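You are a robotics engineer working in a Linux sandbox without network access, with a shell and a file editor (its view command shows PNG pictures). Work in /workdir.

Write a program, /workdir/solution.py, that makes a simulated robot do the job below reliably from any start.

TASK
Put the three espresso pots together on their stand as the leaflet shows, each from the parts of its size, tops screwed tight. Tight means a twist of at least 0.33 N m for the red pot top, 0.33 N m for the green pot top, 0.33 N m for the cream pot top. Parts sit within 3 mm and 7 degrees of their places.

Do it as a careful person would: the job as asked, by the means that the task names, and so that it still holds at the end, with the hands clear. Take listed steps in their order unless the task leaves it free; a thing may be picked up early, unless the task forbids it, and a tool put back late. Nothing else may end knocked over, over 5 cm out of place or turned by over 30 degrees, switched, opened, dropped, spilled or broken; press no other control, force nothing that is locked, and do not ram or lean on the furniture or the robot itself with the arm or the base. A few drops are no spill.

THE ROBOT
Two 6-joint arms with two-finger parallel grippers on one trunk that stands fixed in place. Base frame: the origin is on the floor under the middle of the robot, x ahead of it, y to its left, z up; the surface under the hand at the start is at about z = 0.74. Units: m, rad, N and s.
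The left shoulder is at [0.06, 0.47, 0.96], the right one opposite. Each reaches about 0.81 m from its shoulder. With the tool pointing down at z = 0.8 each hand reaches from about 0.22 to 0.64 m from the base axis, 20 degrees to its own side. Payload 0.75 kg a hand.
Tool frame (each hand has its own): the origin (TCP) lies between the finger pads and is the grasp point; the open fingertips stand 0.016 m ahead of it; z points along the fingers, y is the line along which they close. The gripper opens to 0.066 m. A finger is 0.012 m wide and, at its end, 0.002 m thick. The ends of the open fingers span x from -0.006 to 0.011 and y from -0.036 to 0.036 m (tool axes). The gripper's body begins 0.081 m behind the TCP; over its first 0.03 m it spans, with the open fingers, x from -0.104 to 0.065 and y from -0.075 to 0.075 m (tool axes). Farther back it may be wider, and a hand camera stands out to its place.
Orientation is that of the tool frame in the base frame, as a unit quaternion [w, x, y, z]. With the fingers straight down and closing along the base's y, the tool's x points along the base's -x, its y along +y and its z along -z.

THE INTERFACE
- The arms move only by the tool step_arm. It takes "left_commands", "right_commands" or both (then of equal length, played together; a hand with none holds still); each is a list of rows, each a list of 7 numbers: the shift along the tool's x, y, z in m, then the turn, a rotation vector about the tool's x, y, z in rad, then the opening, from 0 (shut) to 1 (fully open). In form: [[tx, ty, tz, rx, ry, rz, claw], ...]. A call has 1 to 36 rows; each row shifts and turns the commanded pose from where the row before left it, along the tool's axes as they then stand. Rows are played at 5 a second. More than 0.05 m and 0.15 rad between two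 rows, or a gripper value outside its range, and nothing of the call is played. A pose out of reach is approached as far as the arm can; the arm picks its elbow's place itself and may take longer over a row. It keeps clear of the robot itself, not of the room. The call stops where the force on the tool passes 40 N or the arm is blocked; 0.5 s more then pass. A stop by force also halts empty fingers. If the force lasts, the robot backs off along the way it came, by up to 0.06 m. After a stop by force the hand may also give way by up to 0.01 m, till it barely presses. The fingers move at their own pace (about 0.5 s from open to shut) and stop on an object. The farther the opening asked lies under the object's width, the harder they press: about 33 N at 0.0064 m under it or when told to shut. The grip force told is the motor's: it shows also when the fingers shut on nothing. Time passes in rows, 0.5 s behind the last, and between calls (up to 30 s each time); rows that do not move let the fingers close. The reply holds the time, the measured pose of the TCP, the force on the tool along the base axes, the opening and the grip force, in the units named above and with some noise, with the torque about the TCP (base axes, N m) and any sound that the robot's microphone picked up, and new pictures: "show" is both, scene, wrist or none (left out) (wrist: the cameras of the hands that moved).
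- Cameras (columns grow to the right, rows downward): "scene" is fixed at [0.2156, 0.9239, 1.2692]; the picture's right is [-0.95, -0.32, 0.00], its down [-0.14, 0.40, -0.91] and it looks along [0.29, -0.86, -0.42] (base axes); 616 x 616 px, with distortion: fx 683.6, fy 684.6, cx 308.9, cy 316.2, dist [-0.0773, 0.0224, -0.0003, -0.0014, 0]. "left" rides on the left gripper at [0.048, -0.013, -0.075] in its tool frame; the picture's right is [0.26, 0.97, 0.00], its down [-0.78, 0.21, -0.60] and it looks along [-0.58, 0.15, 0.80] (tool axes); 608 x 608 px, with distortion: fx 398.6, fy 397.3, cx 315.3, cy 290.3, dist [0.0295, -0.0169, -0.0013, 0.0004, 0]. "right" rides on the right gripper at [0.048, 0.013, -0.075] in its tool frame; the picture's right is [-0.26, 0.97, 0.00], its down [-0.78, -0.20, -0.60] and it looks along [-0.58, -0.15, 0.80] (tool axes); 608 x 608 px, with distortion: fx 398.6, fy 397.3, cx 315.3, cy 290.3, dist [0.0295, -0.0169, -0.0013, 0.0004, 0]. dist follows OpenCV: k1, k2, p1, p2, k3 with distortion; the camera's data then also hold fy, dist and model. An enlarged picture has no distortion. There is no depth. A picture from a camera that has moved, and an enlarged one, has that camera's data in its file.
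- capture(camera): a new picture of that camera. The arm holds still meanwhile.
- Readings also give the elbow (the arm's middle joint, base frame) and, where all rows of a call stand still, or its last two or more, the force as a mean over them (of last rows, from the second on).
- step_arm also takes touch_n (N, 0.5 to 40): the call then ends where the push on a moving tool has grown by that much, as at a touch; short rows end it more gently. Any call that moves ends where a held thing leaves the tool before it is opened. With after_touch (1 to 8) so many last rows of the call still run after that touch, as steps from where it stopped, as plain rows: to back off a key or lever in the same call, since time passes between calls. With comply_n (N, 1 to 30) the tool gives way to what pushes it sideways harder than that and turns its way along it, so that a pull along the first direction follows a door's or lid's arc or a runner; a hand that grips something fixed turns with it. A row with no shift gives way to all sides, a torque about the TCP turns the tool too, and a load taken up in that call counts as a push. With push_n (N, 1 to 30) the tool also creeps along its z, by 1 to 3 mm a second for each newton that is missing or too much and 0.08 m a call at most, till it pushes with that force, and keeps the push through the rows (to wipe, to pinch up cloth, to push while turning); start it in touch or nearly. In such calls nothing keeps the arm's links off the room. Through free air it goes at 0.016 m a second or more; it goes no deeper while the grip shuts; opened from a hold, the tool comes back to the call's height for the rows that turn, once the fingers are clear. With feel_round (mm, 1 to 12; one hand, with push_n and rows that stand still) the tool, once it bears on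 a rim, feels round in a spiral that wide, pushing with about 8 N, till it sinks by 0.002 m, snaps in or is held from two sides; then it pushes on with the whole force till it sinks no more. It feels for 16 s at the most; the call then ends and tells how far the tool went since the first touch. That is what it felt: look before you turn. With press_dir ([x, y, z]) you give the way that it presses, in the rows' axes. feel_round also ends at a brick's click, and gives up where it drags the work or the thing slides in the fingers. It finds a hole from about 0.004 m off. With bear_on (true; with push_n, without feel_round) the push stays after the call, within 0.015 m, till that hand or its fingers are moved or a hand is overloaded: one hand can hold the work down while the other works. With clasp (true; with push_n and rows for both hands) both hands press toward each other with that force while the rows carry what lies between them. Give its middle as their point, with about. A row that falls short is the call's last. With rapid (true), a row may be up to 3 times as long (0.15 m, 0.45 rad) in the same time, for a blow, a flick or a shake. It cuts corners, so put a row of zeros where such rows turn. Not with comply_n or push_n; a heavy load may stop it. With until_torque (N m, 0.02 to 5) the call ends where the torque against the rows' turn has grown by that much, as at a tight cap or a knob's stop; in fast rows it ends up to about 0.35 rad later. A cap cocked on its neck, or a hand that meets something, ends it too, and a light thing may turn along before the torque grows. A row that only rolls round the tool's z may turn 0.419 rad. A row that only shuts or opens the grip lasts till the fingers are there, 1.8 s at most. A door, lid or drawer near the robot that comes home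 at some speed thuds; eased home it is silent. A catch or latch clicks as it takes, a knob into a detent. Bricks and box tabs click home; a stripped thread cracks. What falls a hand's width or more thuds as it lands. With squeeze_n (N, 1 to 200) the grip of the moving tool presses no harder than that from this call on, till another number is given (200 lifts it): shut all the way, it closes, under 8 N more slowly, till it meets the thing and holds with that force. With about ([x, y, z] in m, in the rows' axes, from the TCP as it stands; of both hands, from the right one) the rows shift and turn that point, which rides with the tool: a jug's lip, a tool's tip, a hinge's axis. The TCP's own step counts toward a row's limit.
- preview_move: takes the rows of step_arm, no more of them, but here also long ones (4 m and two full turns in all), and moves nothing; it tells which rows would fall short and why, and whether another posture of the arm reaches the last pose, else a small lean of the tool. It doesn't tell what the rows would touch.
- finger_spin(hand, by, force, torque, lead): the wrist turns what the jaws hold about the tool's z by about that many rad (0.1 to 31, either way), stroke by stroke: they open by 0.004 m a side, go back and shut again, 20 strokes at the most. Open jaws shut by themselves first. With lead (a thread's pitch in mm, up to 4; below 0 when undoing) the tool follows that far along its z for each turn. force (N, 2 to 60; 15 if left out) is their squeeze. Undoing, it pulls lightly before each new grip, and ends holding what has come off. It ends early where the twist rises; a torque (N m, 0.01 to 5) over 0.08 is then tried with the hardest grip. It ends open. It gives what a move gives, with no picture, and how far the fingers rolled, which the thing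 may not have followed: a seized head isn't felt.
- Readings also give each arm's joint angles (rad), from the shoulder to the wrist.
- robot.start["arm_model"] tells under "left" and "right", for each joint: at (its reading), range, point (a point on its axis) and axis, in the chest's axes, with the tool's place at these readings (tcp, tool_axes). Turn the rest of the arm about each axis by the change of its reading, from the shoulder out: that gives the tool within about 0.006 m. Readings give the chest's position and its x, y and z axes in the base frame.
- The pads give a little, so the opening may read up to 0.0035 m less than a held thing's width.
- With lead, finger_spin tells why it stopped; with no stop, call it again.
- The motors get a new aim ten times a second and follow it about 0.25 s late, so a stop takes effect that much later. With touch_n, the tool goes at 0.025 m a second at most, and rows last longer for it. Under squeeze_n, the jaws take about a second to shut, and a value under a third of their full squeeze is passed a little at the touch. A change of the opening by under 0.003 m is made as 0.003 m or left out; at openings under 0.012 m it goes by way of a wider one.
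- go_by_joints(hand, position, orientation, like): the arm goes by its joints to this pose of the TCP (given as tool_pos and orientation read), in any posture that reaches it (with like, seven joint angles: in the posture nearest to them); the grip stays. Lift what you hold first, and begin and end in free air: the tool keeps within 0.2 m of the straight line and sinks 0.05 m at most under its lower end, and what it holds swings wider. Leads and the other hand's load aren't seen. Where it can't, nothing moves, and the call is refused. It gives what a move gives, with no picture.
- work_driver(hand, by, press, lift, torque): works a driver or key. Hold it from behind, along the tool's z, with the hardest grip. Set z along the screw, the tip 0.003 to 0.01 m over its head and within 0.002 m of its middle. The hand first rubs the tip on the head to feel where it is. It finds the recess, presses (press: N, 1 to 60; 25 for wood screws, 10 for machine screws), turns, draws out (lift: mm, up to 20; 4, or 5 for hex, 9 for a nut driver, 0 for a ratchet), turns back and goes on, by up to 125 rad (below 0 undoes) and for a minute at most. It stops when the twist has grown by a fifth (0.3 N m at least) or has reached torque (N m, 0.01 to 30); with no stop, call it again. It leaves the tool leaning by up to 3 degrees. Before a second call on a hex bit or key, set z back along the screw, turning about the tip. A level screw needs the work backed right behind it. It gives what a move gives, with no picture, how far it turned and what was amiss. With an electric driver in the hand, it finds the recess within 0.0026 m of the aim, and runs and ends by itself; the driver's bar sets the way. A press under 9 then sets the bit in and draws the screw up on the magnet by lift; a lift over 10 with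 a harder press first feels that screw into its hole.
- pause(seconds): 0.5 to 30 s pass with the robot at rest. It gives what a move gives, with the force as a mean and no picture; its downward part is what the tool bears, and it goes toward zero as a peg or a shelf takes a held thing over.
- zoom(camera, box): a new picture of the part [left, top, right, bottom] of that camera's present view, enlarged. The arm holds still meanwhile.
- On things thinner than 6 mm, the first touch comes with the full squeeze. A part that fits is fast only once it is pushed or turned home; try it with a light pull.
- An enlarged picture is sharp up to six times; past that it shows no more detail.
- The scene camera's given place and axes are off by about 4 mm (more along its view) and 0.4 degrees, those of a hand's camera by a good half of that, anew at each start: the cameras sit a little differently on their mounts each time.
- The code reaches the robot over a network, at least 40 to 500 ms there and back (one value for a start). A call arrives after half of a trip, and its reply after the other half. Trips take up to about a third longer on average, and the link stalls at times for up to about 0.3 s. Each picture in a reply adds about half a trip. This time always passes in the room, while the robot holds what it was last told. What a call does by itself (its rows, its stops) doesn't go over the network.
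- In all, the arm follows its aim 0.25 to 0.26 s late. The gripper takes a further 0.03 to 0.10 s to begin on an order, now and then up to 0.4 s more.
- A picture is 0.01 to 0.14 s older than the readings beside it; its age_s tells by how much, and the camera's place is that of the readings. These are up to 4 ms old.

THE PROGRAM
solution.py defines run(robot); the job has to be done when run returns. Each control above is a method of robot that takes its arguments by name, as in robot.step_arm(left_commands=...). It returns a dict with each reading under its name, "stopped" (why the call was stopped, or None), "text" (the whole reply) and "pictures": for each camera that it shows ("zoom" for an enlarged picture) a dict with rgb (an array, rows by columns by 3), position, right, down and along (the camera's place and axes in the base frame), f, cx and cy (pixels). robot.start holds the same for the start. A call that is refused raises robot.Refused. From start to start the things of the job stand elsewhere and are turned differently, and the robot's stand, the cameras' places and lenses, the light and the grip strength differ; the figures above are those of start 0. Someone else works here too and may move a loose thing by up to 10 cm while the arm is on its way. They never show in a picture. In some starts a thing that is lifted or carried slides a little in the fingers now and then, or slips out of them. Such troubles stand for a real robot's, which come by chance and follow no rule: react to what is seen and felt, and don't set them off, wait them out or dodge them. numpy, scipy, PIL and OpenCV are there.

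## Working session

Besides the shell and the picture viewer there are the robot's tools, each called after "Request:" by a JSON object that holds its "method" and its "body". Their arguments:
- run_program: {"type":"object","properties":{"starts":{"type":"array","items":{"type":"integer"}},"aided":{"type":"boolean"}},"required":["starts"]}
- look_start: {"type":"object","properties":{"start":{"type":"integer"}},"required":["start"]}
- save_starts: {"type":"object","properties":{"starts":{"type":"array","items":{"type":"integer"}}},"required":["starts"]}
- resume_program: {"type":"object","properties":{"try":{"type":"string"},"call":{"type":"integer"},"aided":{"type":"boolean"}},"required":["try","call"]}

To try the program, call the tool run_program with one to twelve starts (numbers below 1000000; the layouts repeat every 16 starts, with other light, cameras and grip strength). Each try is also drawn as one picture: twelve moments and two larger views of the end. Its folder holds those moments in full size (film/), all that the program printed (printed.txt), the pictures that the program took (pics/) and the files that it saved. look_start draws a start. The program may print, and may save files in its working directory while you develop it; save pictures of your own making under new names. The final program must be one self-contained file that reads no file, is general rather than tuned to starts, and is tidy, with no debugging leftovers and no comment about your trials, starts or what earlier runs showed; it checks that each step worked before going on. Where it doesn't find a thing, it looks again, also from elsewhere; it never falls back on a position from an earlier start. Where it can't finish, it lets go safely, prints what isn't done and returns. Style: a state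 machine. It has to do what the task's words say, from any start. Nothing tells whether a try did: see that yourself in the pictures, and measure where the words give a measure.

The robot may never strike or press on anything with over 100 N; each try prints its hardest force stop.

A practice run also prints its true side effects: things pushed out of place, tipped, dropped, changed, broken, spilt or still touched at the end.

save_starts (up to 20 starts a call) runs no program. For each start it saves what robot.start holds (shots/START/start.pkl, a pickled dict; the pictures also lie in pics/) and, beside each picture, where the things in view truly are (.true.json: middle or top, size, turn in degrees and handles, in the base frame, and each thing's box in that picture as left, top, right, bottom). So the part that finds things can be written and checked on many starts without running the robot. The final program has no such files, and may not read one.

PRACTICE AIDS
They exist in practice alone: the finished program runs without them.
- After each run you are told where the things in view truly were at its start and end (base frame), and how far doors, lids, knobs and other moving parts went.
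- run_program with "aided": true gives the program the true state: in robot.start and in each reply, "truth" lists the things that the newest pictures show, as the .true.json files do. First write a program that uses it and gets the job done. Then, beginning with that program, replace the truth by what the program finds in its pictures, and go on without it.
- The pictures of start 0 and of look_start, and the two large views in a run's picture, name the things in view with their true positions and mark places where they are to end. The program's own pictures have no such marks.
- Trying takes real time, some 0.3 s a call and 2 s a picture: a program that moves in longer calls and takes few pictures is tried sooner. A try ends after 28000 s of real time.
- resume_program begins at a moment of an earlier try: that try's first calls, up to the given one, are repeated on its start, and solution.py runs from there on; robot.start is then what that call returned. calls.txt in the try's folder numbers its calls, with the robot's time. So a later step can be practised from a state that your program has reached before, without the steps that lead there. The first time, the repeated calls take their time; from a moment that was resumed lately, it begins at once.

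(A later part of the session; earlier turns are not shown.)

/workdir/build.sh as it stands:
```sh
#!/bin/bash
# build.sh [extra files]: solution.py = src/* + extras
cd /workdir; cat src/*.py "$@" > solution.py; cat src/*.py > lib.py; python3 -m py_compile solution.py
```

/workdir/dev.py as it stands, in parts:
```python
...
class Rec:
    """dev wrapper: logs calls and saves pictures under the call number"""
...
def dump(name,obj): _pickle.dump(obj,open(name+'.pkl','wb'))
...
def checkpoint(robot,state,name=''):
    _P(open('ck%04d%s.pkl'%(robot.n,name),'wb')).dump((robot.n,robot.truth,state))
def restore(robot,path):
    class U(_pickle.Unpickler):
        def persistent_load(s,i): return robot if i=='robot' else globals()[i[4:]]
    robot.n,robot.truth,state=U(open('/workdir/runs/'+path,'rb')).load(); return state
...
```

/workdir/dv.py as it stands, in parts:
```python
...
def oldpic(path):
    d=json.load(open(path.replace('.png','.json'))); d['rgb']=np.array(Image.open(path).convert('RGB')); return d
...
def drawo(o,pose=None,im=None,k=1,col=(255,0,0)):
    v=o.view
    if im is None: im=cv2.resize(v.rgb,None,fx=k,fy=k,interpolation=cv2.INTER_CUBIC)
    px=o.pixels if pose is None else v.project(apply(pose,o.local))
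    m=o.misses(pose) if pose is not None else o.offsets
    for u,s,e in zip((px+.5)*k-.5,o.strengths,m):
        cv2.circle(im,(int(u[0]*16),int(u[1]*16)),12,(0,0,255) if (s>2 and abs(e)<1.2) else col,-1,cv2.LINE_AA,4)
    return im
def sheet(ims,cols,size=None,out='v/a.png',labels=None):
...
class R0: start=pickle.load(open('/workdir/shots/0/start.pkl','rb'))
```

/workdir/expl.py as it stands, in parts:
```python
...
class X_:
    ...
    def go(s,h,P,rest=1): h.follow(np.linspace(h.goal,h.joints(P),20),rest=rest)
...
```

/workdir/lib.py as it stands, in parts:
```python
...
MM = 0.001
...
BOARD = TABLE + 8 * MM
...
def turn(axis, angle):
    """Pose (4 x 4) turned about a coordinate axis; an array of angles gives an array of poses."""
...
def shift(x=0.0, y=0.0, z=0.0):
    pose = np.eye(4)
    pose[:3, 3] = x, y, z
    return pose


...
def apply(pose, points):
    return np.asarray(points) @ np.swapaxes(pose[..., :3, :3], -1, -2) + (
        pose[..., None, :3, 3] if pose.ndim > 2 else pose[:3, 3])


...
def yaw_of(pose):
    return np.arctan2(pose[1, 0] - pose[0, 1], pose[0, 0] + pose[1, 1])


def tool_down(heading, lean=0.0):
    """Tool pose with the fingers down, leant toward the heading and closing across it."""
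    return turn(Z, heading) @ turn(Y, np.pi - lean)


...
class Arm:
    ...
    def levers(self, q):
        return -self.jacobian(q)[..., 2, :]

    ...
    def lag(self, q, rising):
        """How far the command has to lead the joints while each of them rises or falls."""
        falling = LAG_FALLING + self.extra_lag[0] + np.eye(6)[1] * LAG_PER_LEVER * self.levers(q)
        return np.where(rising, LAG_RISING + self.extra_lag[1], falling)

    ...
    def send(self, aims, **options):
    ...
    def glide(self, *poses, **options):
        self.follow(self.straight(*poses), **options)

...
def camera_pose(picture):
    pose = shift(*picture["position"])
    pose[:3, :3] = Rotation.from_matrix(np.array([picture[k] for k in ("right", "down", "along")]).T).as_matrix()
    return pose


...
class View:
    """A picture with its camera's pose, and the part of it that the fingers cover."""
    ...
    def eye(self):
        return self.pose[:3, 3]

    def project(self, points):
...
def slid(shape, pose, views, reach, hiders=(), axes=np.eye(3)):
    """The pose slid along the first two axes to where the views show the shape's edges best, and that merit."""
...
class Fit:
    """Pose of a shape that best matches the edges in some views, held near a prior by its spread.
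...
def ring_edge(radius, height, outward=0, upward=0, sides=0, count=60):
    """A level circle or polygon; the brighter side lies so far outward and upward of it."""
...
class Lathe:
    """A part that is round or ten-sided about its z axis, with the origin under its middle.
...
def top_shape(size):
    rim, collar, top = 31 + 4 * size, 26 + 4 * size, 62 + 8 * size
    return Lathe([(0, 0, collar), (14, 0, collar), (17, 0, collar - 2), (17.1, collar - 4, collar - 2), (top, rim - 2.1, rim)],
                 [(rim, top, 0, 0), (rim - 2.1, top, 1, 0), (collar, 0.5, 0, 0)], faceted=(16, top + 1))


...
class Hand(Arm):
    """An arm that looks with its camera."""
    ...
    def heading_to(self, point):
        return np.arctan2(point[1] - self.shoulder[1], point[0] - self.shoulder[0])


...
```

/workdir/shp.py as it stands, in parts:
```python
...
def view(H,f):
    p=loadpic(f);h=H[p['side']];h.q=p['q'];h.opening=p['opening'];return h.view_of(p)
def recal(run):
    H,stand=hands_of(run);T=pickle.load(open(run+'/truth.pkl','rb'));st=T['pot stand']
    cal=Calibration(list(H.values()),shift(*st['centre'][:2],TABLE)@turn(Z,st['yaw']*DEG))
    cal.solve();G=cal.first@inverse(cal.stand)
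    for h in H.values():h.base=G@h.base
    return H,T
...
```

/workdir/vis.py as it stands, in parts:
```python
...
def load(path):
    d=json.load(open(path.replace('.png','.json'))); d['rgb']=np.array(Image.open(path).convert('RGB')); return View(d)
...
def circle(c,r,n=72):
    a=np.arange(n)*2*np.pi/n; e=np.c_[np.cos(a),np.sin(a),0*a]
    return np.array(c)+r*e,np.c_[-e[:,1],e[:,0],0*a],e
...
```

View /workdir/v/a.png

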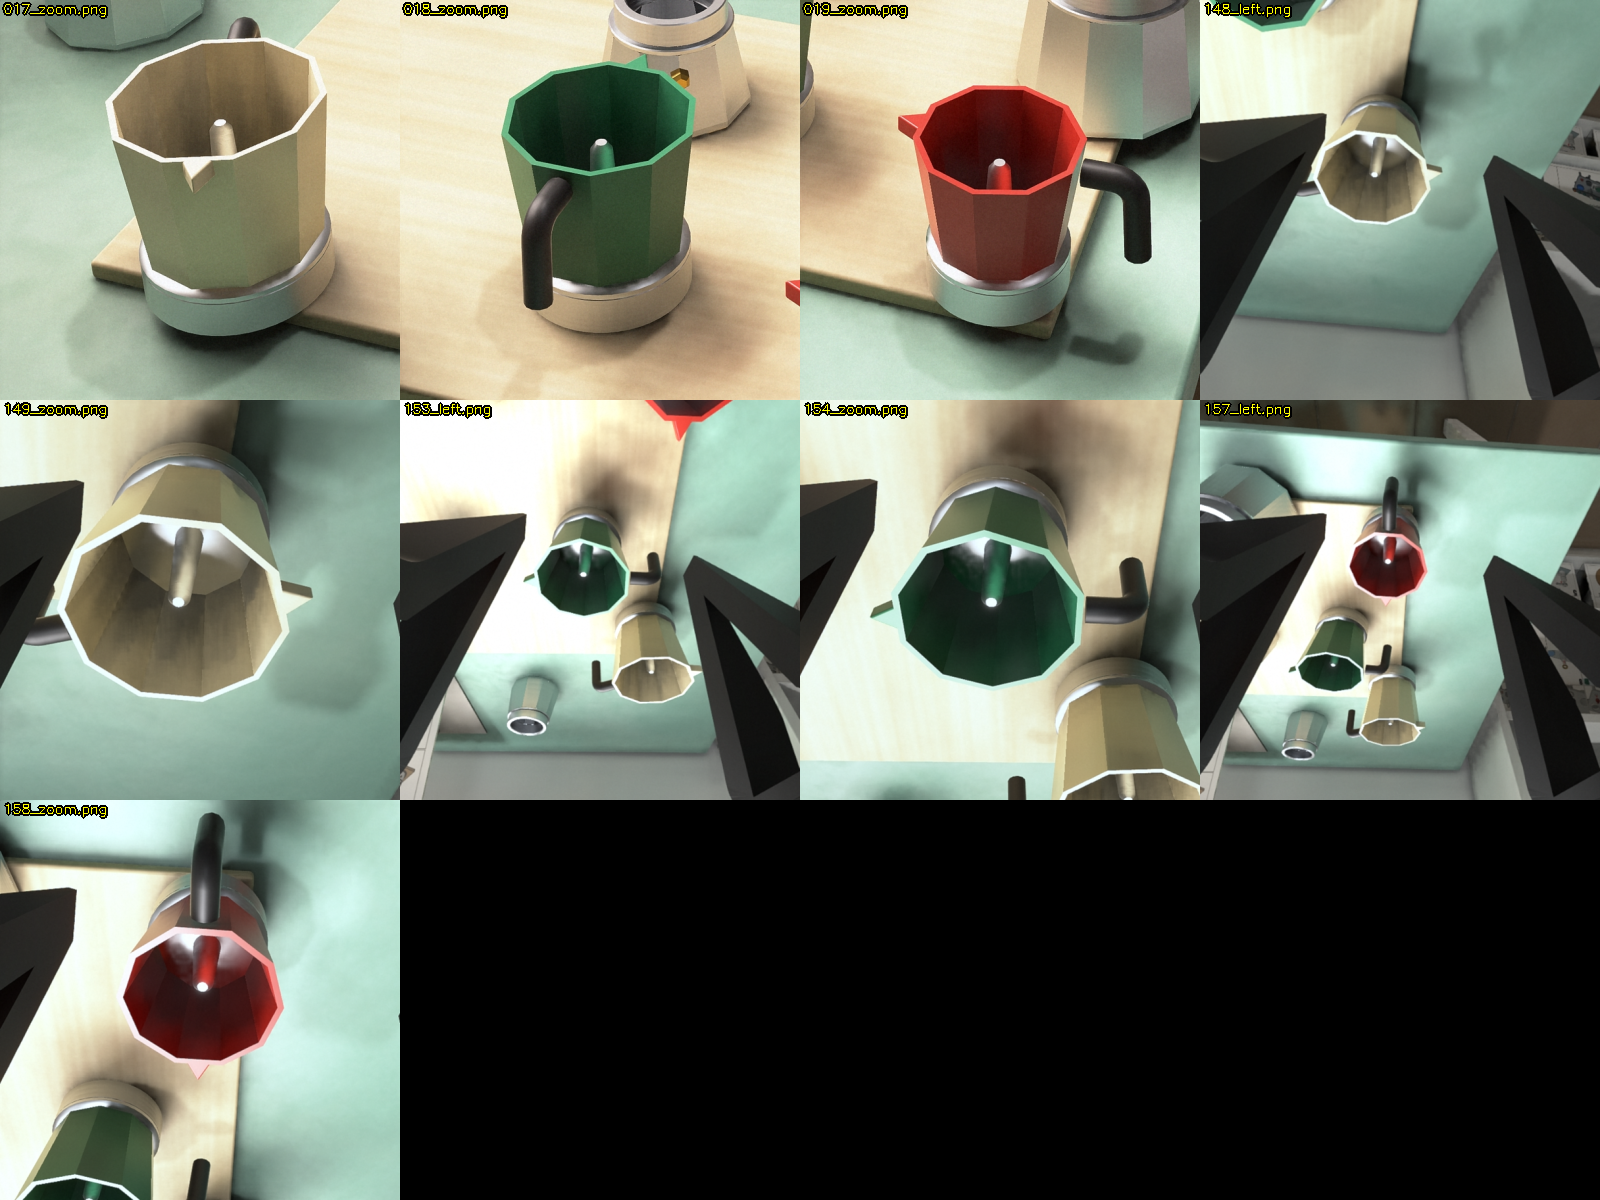

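```bash
cd /workdir; cat > tp.py <<'EOF'
from shp import *
def on_plane(v,px,z):
    d=v.pose[:3,:3]@np.r_[(np.array(px)-v.centre)/v.focal,1]; return v.eye+d*(z-v.eye[2])/d[2]
V=[];P=[]
for n,k,px in((19,0,(200,128)),(18,1,(198,119)),(17,2,(217,100))):
    p=oldpic('runs/004_start0/pics/%03d_zoom.png'%n); v=View(p,camera_pose(p)); s=v.size[0]/400
    sh=top_shape(k); c=on_plane(v,np.array(px)*s,BOARD+sh.height); pose=shift(c[0],c[1],BOARD)
    rim=Lathe([(0,0,1),(1,0,1)],sh.rims[:2],faceted=(16,200)); rim.hides=lambda p,e,m:np.zeros(len(p),bool)
    Q=max((slid(rim,pose@turn(Z,a),[v],.004) for a in np.arange(0,.62,.05)),key=lambda f:f[1])[0]
    f=Fit(rim,Q,[.01,.01,.0001,.001,.001,.3],[v],np.array([2,1.5,1,.6,.5])*MM)
    print(k,f.support,f.pose[:3,3],yaw_of(f.pose)); V.append(v);P.append(f.pose)
pickle.dump(P,open('tp.pkl','wb'))
ims=[]
for k,(v,pose) in enumerate(zip(V,P)):
    im=cv2.resize(v.rgb,None,fx=1.3,fy=1.3,interpolation=cv2.INTER_CUBIC)
    def dr(pts,col=(255,0,255)):
        for u in (v.project(apply(pose,pts))+.5)*1.3-.5: cv2.circle(im,(int(u[0]*16),int(u[1]*16)),16,col,-1,cv2.LINE_AA,4)
    H=62+8*k;R=31+4*k;C=26+4*k
    dr(ring_edge(R*MM,H*MM,sides=10)[:,:3]);dr(ring_edge((R-2.1)*MM,H*MM,sides=10)[:,:3],(0,0,255))
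    dr(ring_edge(C*MM,0)[:,:3]);dr(ring_edge(C*MM,.01)[:,:3],(0,0,255));dr(ring_edge((C-2)*MM,.016,sides=10)[:,:3],(255,255,0))
    dr(np.array([[0,0,z] for z in np.arange(H,20,-5)])*MM,(0,255,255))
    ims.append(im)
sheet(ims,3,660)
EOF
python3 tp.py
```

```text
0 0.36276784720586425 [0.378 0.388 0.748] 0.3039445144989054
1 0.3452361335477135 [0.505 0.334 0.748] 0.021143043853270795
2 0.3591378237014605 [0.613 0.399 0.748] 0.3987769664893186
```

View /workdir/v/a.png

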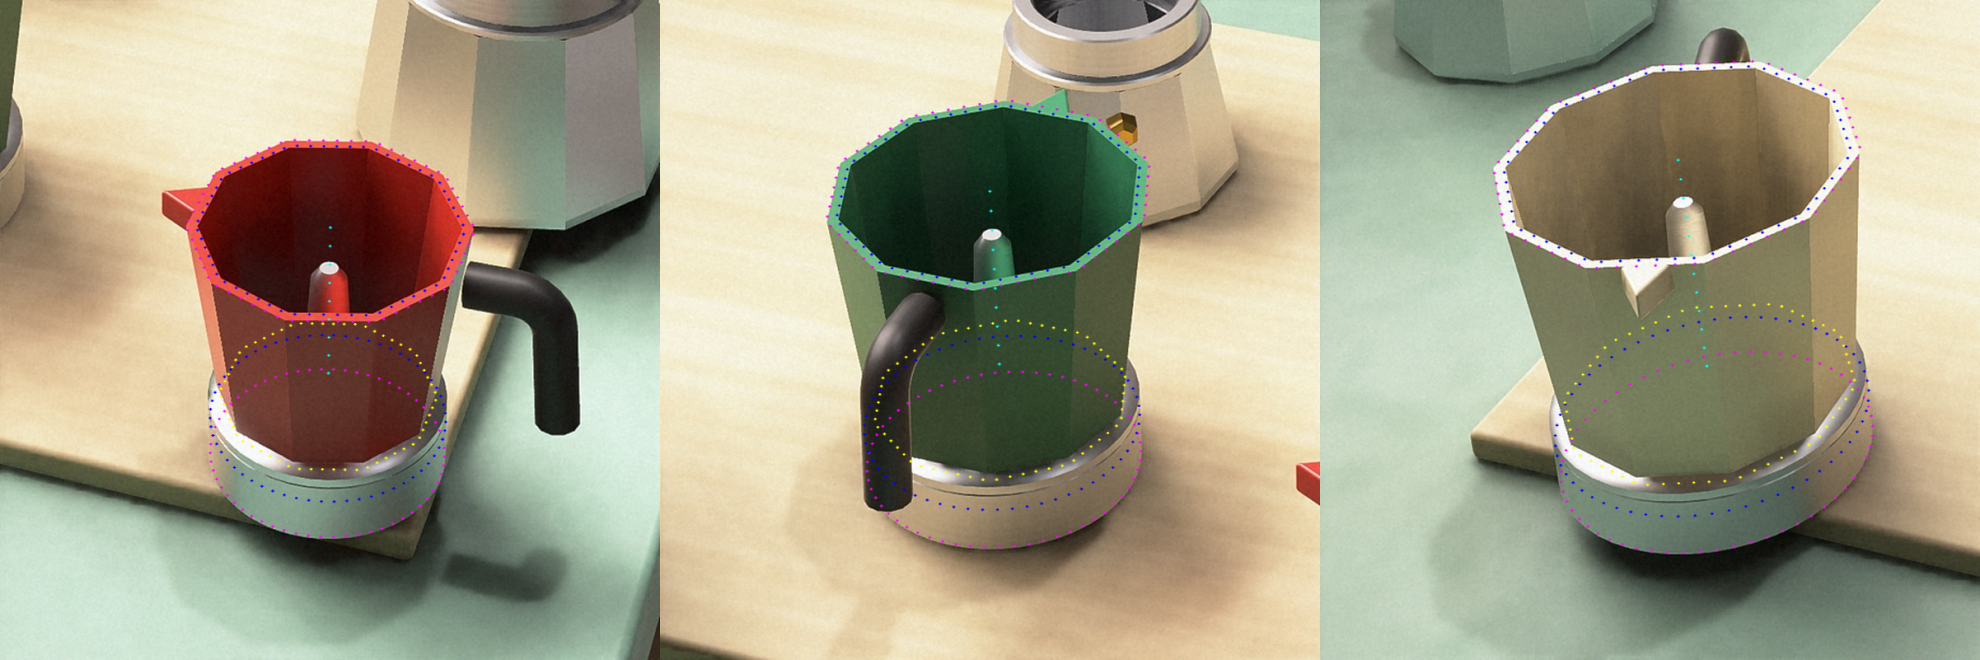

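```bash
cd /workdir; cat > tp2.py <<'EOF'
from shp import *
H,T=recal('runs/007_start0')
V=[view(H,f) for f in sorted(glob.glob('runs/007_start0/p*survey.pkl'))[:6]]
P=pickle.load(open('tp.pkl','rb'));ims=[]
def tshape(k,dR=0,dH=0,dC=0):
    rim, collar, top = 30.5 + 4 * k+dR, 26 + 4 * k+dC, 62 + 8 * k+dH
    return Lathe([(0, 0, collar), (15, 0, collar), (17, 0, collar - 2), (17.1, collar - 4, collar - 2), (top, rim - 2.1, rim)],
                 [(rim, top, 0, 0), (rim - 2.1, top, 1, 0), (collar, 0.3, 0, 0)], faceted=(16, top + 1))
for k in range(3):
    sh=tshape(k);Q=slid(sh,P[k],V,.012)[0]
    f=Fit(sh,Q,[.01,.01,.01,.003,.003,.3],V,np.array([4,3,2,1.5,1.2,1.2])*MM)
    print(k,f.count,'%.2f'%f.support,f.pose[:3,3]*1e3,yaw_of(f.pose))
    for name in('dR','dH','dC'):
        print('  ',name,[(d,round(float(Fit(tshape(k,**{name:d}),f.pose,[.01,.01,.01,.003,.003,.3],V,np.array([1.5,1.2,1.2])*MM).support),3)) for d in(-1,-.5,0,.5,1)])
    for o in f.outlines:
        if len(o.local)>40:
            im=drawo(o,f.pose,k=3);c=(o.pixels.mean(0)*3).astype(int).clip(200,1620);ims.append(im[c[1]-200:c[1]+200,c[0]-200:c[0]+200])
sheet(ims[:15],5,330)
EOF
python3 tp2.py
```

```text
0 272 0.72 [368.981 392.583 750.686] 0.30514274921918355
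   dR [(-1, 0.467), (-0.5, 0.523), (0, 0.714), (0.5, 0.705), (1, 0.532)]
   dH [(-1, 0.711), (-0.5, 0.718), (0, 0.714), (0.5, 0.728), (1, 0.735)]
   dC [(-1, 0.729), (-0.5, 0.711), (0, 0.714), (0.5, 0.741), (1, 0.744)]
1 424 0.55 [497.531 337.633 749.007] 0.00629035568393824
   dR [(-1, 0.486), (-0.5, 0.488), (0, 0.552), (0.5, 0.614), (1, 0.496)]
   dH [(-1, 0.541), (-0.5, 0.546), (0, 0.552), (0.5, 0.562), (1, 0.579)]
   dC [(-1, 0.527), (-0.5, 0.54), (0, 0.552), (0.5, 0.575), (1, 0.585)]
2 397 0.49 [606.433 401.754 749.756] 0.3798036291524449
   dR [(-1, 0.484), (-0.5, 0.467), (0, 0.495), (0.5, 0.534), (1, 0.509)]
   dH [(-1, 0.474), (-0.5, 0.48), (0, 0.495), (0.5, 0.509), (1, 0.522)]
   dC [(-1, 0.463), (-0.5, 0.475), (0, 0.495), (0.5, 0.516), (1, 0.525)]
```

View /workdir/v/a.png

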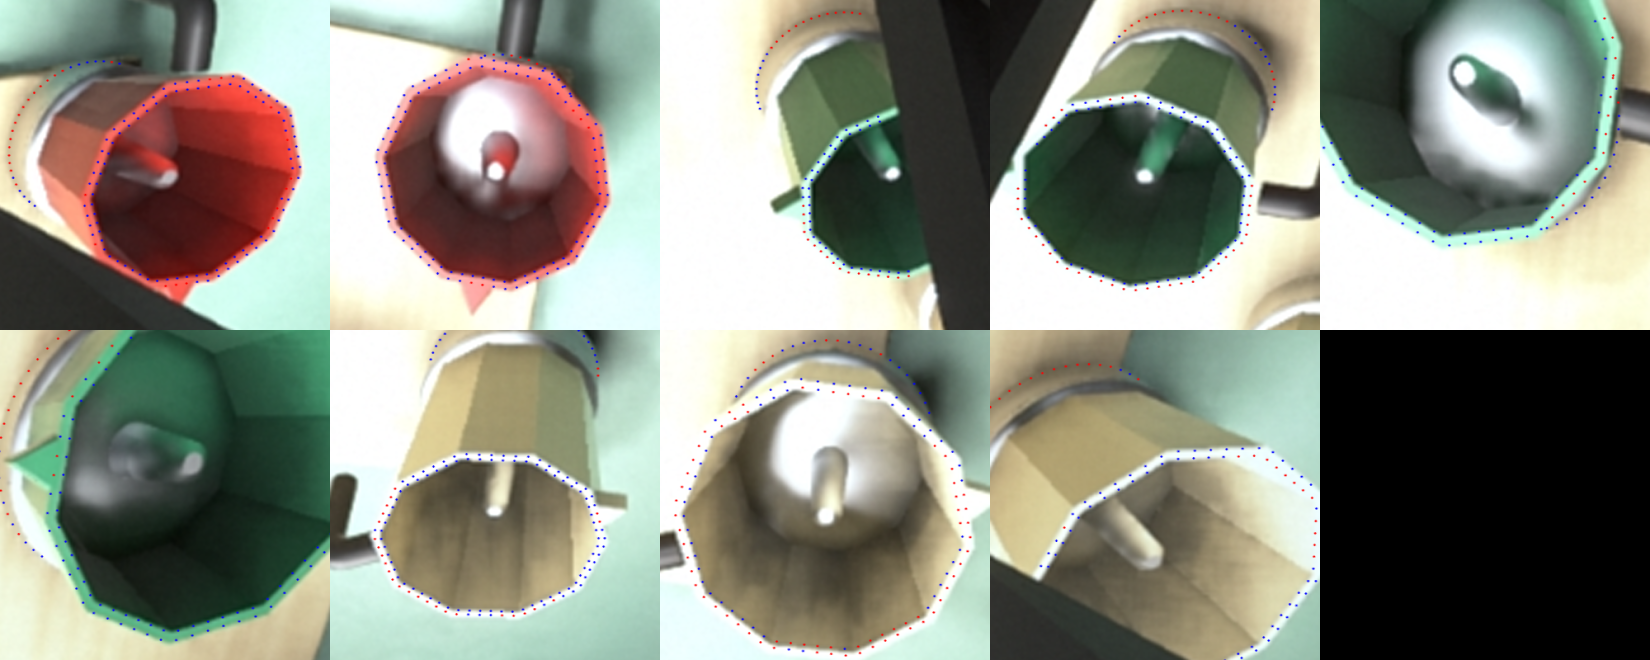

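```bash
cd /workdir; cat e1.py e2.py | head -60; cat > lag2.py <<'EOF'
from dv import *
h=Hand(R0,'left')
L=[json.loads(l) for l in open('runs/009_start13/lag.jsonl')]
W,Hh=520,330;ims=[]
for j in range(6):
  im=np.full((Hh,W,3),255,np.uint8)
  for y in range(-30,31,10): cv2.line(im,(0,Hh//2-y*5),(W,Hh//2-y*5),(200,200,200))
  for n,side,k,q0,q,aim,goal,rising,op in L:
    q0,q,aim=map(np.array,(q0,q,aim));d=q[j]-q0[j]
    if abs(d)<.012: continue
    x=h.levers(q)[j]
    cv2.circle(im,(int(W/2+x*380),int(Hh/2-(aim[j]-q[j])*5000)),3,(255,0,0) if rising[j] else (0,0,255),-1 if side=='left' else 1)
  ims.append(im)
sheet(ims,3,labels=range(6))
EOF
python3 lag2.py
```

```text
from fitstand import *
from kin import *
fs,xs,shape=pickle.load(open('stand1.pkl','rb'))
s=pickle.load(open('shots/0/start.pkl','rb'))
L=[json.loads(l) for l in open('runs/003_start0/log.jsonl')]
L=[dict(L[i-1],tag=r['tag']) for i,r in enumerate(L) if r['tag'] in('cap left','cap right')]
v=load(fs[13])
for x0 in (xs[12],xs[11],(xs[11]+xs[12])/2,1.5*xs[11]-.5*xs[12],2*xs[11]-xs[12]):
    x,m,e=fit(v,shape,x0,(24,18,12,8,6,4,3,2))
    if e<.3 and m[2].sum()>300:xs[13]=x
for f,x,r in zip(fs,xs,L):
    h=r['tag'][4:];K=Kin(s['arm_model'][h]);v=load(f)
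    q=np.array(r[h+'_joint angles'])[IDX];p,R,J=K.fk(q,True)
    pt=np.array(r[h+'_tool_pos']);dp=x[:3]+(rv(x[3:])-np.eye(3))@(pt-v.p0)
    print(h[0],'q',q.round(2),'tcp err',(dp*1e3).round(1),'dq',(np.linalg.solve(J,np.r_[dp,x[3:]])*1e3).round(0), 'tool',np.degrees(R.T@x[3:]).round(2))
print()
for f,x,r in list(zip(fs,xs,L))[9:16]:
    h=r['tag'][4:];v=load(f);R=R_of(r[h+'_orientation'])
    print(f[-13:],json.load(open(f.replace('png','json')))['age_s'],((v.p0-r[h+'_tool_pos'])@R*1e3).round(1),(R.T@v.R0[:,2]).round(3),r['time_s'])
from fitstand import *
from kin import *
fs,xs,shape=pickle.load(open('stand1.pkl','rb'))
s=pickle.load(open('shots/0/start.pkl','rb'))
L=[json.loads(l) for l in open('runs/003_start0/log.jsonl')]
L=[dict(L[i-1],tag=r['tag']) for i,r in enumerate(L) if r['tag'] in('cap left','cap right')]
for h in('left','right'):
    K=Kin(s['arm_model'][h]);D=[]
    v=View(s['pictures'][h]);p,R=K.fk(K.at);mp=(v.p0-s[h+'_tool_pos'])@R;mR=R.T@v.R0;print(mp,mR.T)
    for i,(f,x,r) in enumerate(zip(fs,xs,L)):
        if r['tag'][4:]!=h or i in(12,13):continue
        v=load(f);Rt=v.R0@mR.T;pt=v.p0-Rt@mp
        q=K.ik(pt,Rt,np.array(r[h+'_joint angles'])[IDX]);D.append((q,v.p0+x[:3],rv(x[3:])@v.R0))
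    for flex in(0,1):
        def res(z):
            o=[]
            for q,pc,Rc in D:
                p,R,J=K.fk(q,True)
                dq=z[:6]*.04+flex*z[12:18]*.05*(-J[2])
                p,R=K.fk(q+dq);p=p+R@(mp+z[6:9]*.0025);R=R@rv(z[9:12]*.004)@mR
                Rg=Rz(z[20]*.005);p=S0+Rg@(p-S0)+[z[18]*3e-4,z[19]*3e-4,0];R=Rg@R
                o.append(np.r_[(p-pc)/3e-4,Rot.from_matrix(R@Rc.T).as_rotvec()/.0012])
            return np.r_[np.ravel(o),z]
        r=least_squares(res,np.zeros(21));z=r.x;e=r.fun[:-21].reshape(-1,6)
        print(h,flex,'off',(z[:6]*40).round(0),'mount',(z[6:9]*2.5).round(1),(z[9:12]*4).round(1),'flex',(z[12:18]*50).round(0),z[18:].round(1))
        print(' rms mm',(e[:,:3].std(0)*.3).round(2),'mrad',(e[:,3:].std(0)*1.2).round(1))
    print(np.c_[e[:,:3]*.3,e[:,3:]*1.2].round(1))
```

View /workdir/v/a.png

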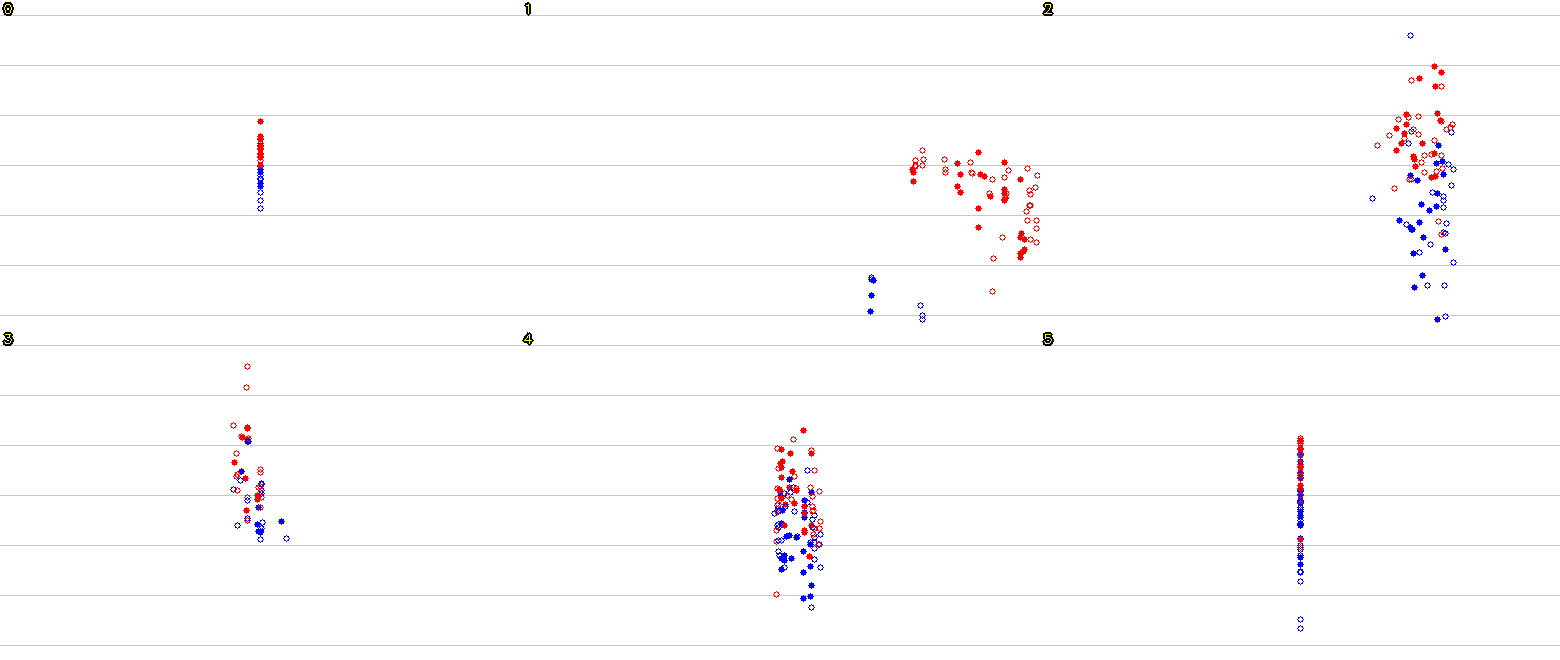

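```bash
cd /workdir; cat > lag2.py <<'EOF'
from dv import *
h=Hand(R0,'left')
L=[json.loads(l) for l in open(sys.argv[1]+'/lag.jsonl')]
W,Hh=1500,170;ims=[];N=L[-1][0]+1;N0=L[0][0]
for j in range(6):
  im=np.full((Hh,W,3),255,np.uint8); s=2500 if j!=1 else 1300
  for y in range(-60,61,10): cv2.line(im,(0,int(Hh//2-y*s/1000)),(W,int(Hh//2-y*s/1000)),(200,200,200) if y else (0,0,0))
  for n,side,k,q0,q,aim,goal,rising,op in L:
    q0,q,aim=map(np.array,(q0,q,aim));d=q[j]-q0[j]
    cv2.circle(im,(int((n-N0)*W/(N-N0)),int(Hh/2-(aim[j]-q[j])*s)),3 if abs(d)>.012 else 1,(255,0,0) if rising[j] else (0,0,255),-1)
  ims.append(im)
sheet(ims,1,labels=range(6))
EOF
python3 lag2.py runs/009_start13
```

```text
(no output)
```

View /workdir/v/a.png

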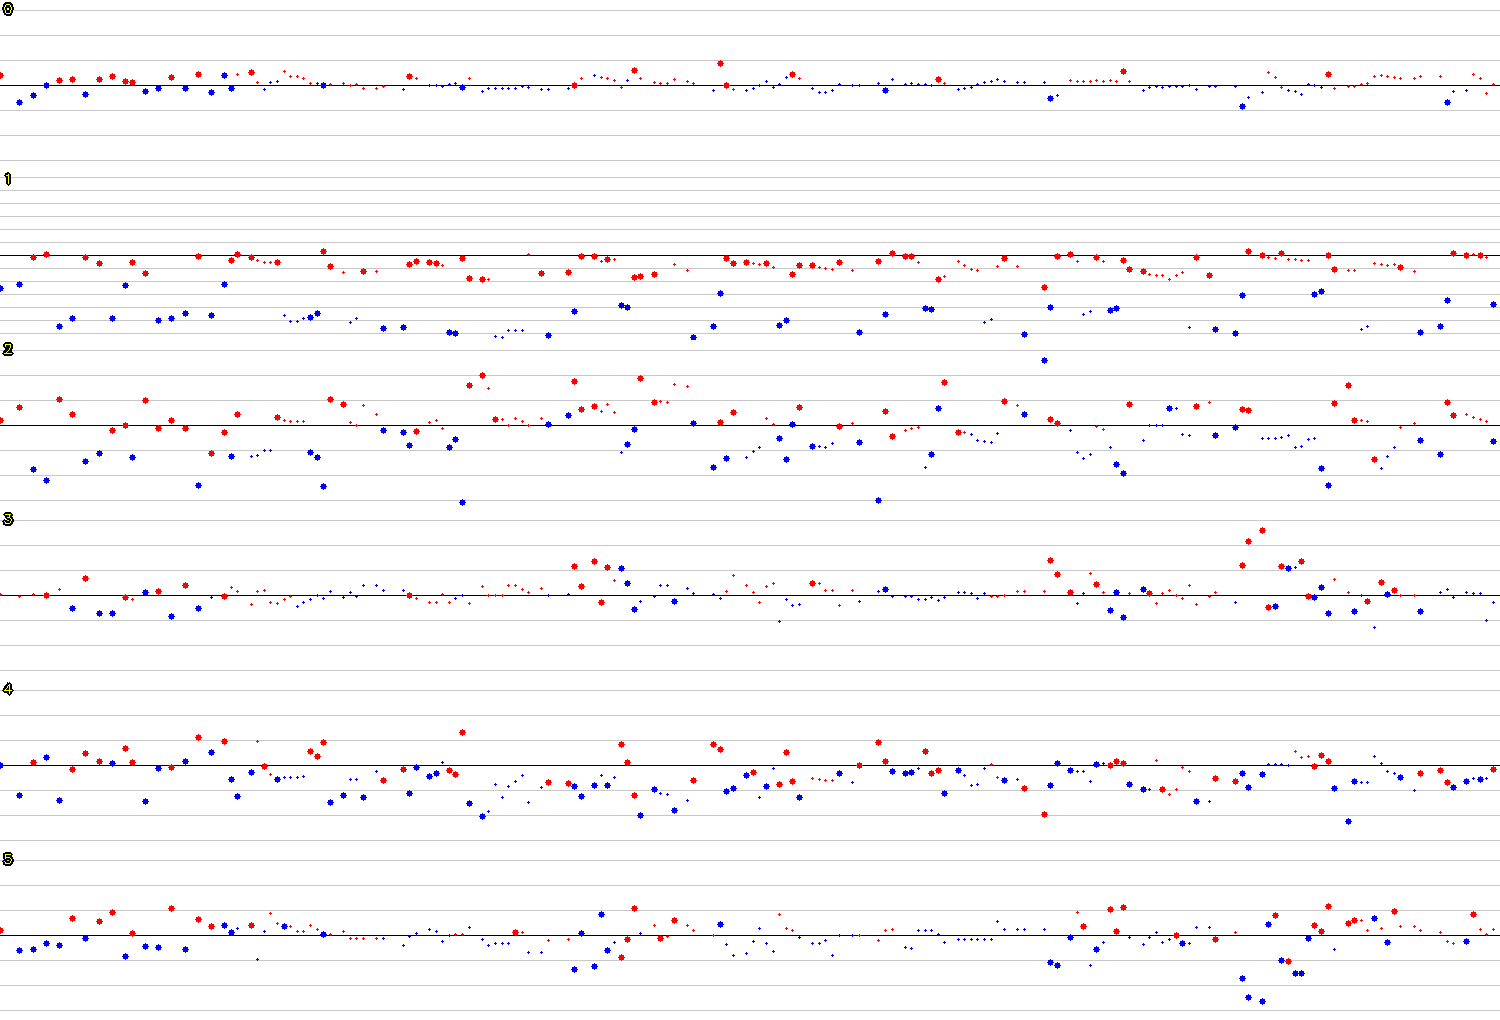

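```bash
cd /workdir; cat > exp.py <<'EOF'
def run(robot):
    robot=Rec(robot); s=X_(robot); robot.scene=s.scene; checkpoint(robot,s)
    h=s.hands[0]; out=[]
    for p,lean in(((.42,.3,.83),0),((.55,.0,.83),.45)):
        P=shift(*p)@tool_down(h.heading_to(p),lean); P[2,3]=.9
        s.go(h,shift(z=.05)@P); h.glide(P,speed=.3); D=[]
        print(h.q)
        st=np.array([1,4,2,1.5,1.5,1.5])*1e-3
        for sg,n in((0,4),(1,12),(0,3),(-1,24),(0,3),(1,24),(-1,12)):
            for k in range(n):
                h.send([h.aim+sg*st]); D.append((h.aim.copy(),h.q.copy(),h.reply['time_s']))
        out.append(D); h.glide(shift(z=.05)@P)
    dump('hyst',out)
EOF
./build.sh dev.py expl.py exp.py
```

```text
(no output)
```

Request:
{"method": "run_program", "body": {"starts": [0], "aided": true}}

```text
start 0: the program crashed; ended at 149 s after 121 calls; force stops 0; side effects: none; picture: runs/010_start0/film.png
truly, at the start (base frame, m): pot stand middle [0.471, -0.042, 0.749], turned -71.0 degrees; small pot boiler middle [0.518, 0.223, 0.773], turned -152.0 degrees; small coffee basket middle [0.712, -0.334, 0.763], turned -54.0 degrees; small gasket middle [0.459, -0.348, 0.757], turned -91.0 degrees; small filter disc middle [0.377, -0.434, 0.757], turned -91.0 degrees; red pot lid middle [0.564, -0.542, 0.756], turned -92.0 degrees; medium pot boiler middle [0.761, 0.249, 0.769], turned 99.0 degrees; medium coffee basket middle [0.712, -0.418, 0.767], turned 77.0 degrees; medium gasket middle [0.457, -0.436, 0.757], turned -91.0 degrees; medium filter disc middle [0.38, -0.258, 0.757], turned -91.0 degrees; green pot lid middle [0.414, -0.554, 0.756], turned 140.0 degrees; large pot boiler middle [0.358, 0.27, 0.781], turned -4.0 degrees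; large coffee basket middle [0.755, -0.571, 0.771], turned 111.0 degrees; large gasket middle [0.46, -0.26, 0.757], turned -91.0 degrees; large filter disc middle [0.379, -0.346, 0.757], turned -91.0 degrees; cream pot lid middle [0.541, -0.349, 0.764], turned -91.0 degrees
truly, at the end (base frame, m): pot stand middle [0.471, -0.042, 0.749], turned -71.0 degrees; small pot boiler middle [0.518, 0.223, 0.773], turned -152.0 degrees; small coffee basket middle [0.712, -0.334, 0.763], turned -54.0 degrees; small gasket middle [0.459, -0.348, 0.757], turned -91.0 degrees; small filter disc middle [0.377, -0.434, 0.757], turned -91.0 degrees; red pot lid middle [0.564, -0.542, 0.756], turned -92.0 degrees; medium pot boiler middle [0.761, 0.249, 0.769], turned 99.0 degrees; medium coffee basket middle [0.712, -0.418, 0.767], turned 77.0 degrees; medium gasket middle [0.457, -0.436, 0.757], turned -91.0 degrees; medium filter disc middle [0.38, -0.258, 0.757], turned -91.0 degrees; green pot lid middle [0.414, -0.554, 0.756], turned 140.0 degrees; large pot boiler middle [0.358, 0.27, 0.781], turned -4.0 degrees; large coffee basket middle [0.755, -0.571, 0.771], turned 111.0 degrees; large gasket middle [0.46, -0.26, 0.757], turned -91.0 degrees; large filter disc middle [0.379, -0.346, 0.757], turned -91.0 degrees; cream pot lid middle [0.541, -0.349, 0.764], turned -91.0 degrees
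[-0.4403  0.2335  1.8129  0.0069  1.1222  0.051 ]
Traceback (most recent call last):
  File "solution.py", line 849, in run
    s.go(h,shift(z=.05)@P); h.glide(P,speed=.3); D=[]
    ~~~~^^^^^^^^^^^^^^^^^^
  File "solution.py", line 782, in go
    def go(s,h,P,rest=1): h.follow(np.linspace(h.goal,h.joints(P),20),rest=rest)
                          ~~~~~~~~^^^^^^^^^^^^^^^^^^^^^^^^^^^^^^^^^^^^^^^^^^^^^^
  File "solution.py", line 228, in follow
    raise Trouble(f"a pose is out of the {self.side} arm's reach")
<run_path>.Trouble: a pose is out of the left arm's reach
```

```bash
cd /workdir; ls runs/010_start0 | grep ck; cat > exp.py <<'EOF'
def run(robot):
    robot=Rec(robot); s=restore(robot,'010_start0/ck0037.pkl'); robot.scene=s.scene
    h=s.hands[0]; out=[]
    for p,lean in(((.42,.3,.83),0),((.53,.02,.83),.5)):
        P=shift(*p)@tool_down(h.heading_to(p),lean); P[2,3]=.9
        s.go(h,shift(z=.03)@P); h.glide(P,speed=.3); D=[]
        print(h.q)
        st=np.array([1,4,2,1.5,1.5,1.5])*1e-3
        for sg,n in((0,4),(1,12),(0,3),(-1,24),(0,3),(1,24),(-1,12)):
            for k in range(n):
                h.send([h.aim+sg*st]); D.append((h.aim.copy(),h.q.copy(),h.reply['time_s']))
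        out.append(D); dump('hyst',out); h.glide(shift(z=.03)@P)
EOF
./build.sh dev.py expl.py exp.py; sed -n 34,39p runs/010_start0/calls.txt | cut -c1-150
```

```text
ck0036.pkl
34 66.7 s step_arm
35 66.9 s capture
36 70.8 s step_arm
37 73.1 s step_arm
38 75.0 s step_arm
39 75.8 s step_arm
```

```bash
cd /workdir; sed -i 's/ck0037/ck0036/' exp.py; ./build.sh dev.py expl.py exp.py
```

```text
(no output)
```

Request:
{"method": "resume_program", "body": {"try": "010_start0", "call": 36, "aided": true}}

```text
start 0: the program ran to its end; ended at 227 s after 170 calls; force stops 0; side effects: none; picture: runs/011_start0/film.png
truly, at the start (base frame, m): pot stand middle [0.471, -0.042, 0.749], turned -71.0 degrees; small pot boiler middle [0.518, 0.223, 0.773], turned -152.0 degrees; small coffee basket middle [0.712, -0.334, 0.763], turned -54.0 degrees; small gasket middle [0.459, -0.348, 0.757], turned -91.0 degrees; small filter disc middle [0.377, -0.434, 0.757], turned -91.0 degrees; red pot lid middle [0.564, -0.542, 0.756], turned -92.0 degrees; medium pot boiler middle [0.761, 0.249, 0.769], turned 99.0 degrees; medium coffee basket middle [0.712, -0.418, 0.767], turned 77.0 degrees; medium gasket middle [0.457, -0.436, 0.757], turned -91.0 degrees; medium filter disc middle [0.38, -0.258, 0.757], turned -91.0 degrees; green pot lid middle [0.414, -0.554, 0.756], turned 140.0 degrees; large pot boiler middle [0.358, 0.27, 0.781], turned -4.0 degrees; large coffee basket middle [0.755, -0.571, 0.771], turned 111.0 degrees; large gasket middle [0.46, -0.26, 0.757], turned -91.0 degrees; large filter disc middle [0.379, -0.346, 0.757], turned -91.0 degrees; cream pot lid middle [0.541, -0.349, 0.764], turned -91.0 degrees
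truly, at the end (base frame, m): pot stand middle [0.471, -0.042, 0.749], turned -71.0 degrees; small pot boiler middle [0.518, 0.223, 0.773], turned -152.0 degrees; small coffee basket middle [0.712, -0.334, 0.763], turned -54.0 degrees; small gasket middle [0.459, -0.348, 0.757], turned -91.0 degrees; small filter disc middle [0.377, -0.434, 0.757], turned -91.0 degrees; red pot lid middle [0.564, -0.542, 0.756], turned -92.0 degrees; medium pot boiler middle [0.761, 0.249, 0.769], turned 99.0 degrees; medium coffee basket middle [0.712, -0.418, 0.767], turned 77.0 degrees; medium gasket middle [0.457, -0.436, 0.757], turned -91.0 degrees; medium filter disc middle [0.38, -0.258, 0.757], turned -91.0 degrees; green pot lid middle [0.414, -0.554, 0.756], turned 140.0 degrees; large pot boiler middle [0.358, 0.27, 0.781], turned -4.0 degrees; large coffee basket middle [0.755, -0.571, 0.771], turned 111.0 degrees; large gasket middle [0.46, -0.26, 0.757], turned -91.0 degrees; large filter disc middle [0.379, -0.346, 0.757], turned -91.0 degrees; cream pot lid middle [0.541, -0.349, 0.764], turned -91.0 degrees
[-0.4415  0.2398  1.8087  0.0052  1.1291  0.051 ]
[-0.7694  0.7903  0.9722  0.0091  0.9274  0.045 ]
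```

```bash
cd /workdir; ls runs | tail -2; cat > hy.py <<'EOF'
from dv import *
out=pickle.load(open(sorted(glob.glob('runs/*/hyst.pkl'))[-1],'rb'));ims=[]
for D in out:
  A=np.array([d[0] for d in D])*1e3;Q=np.array([d[1] for d in D])*1e3
  for j in range(6):
    im=np.full((400,500,3),255,np.uint8);s=400/(130 if j==1 else 70)
    for y in range(-100,101,10):cv2.line(im,(0,int(200-y*s)),(500,int(200-y*s)),(220,220,220))
    for v,c in((A[:,j]-A[0,j],(0,0,255)),(Q[:,j]-A[0,j],(255,0,0))):
        for i,y in enumerate(v):cv2.circle(im,(5+i*6,int(200-y*s)),2,c,-1)
    ims.append(im)
sheet(ims,4,420,labels=list(range(6))*2)
EOF
python3 hy.py
```

```text
010_start0
011_start0
```

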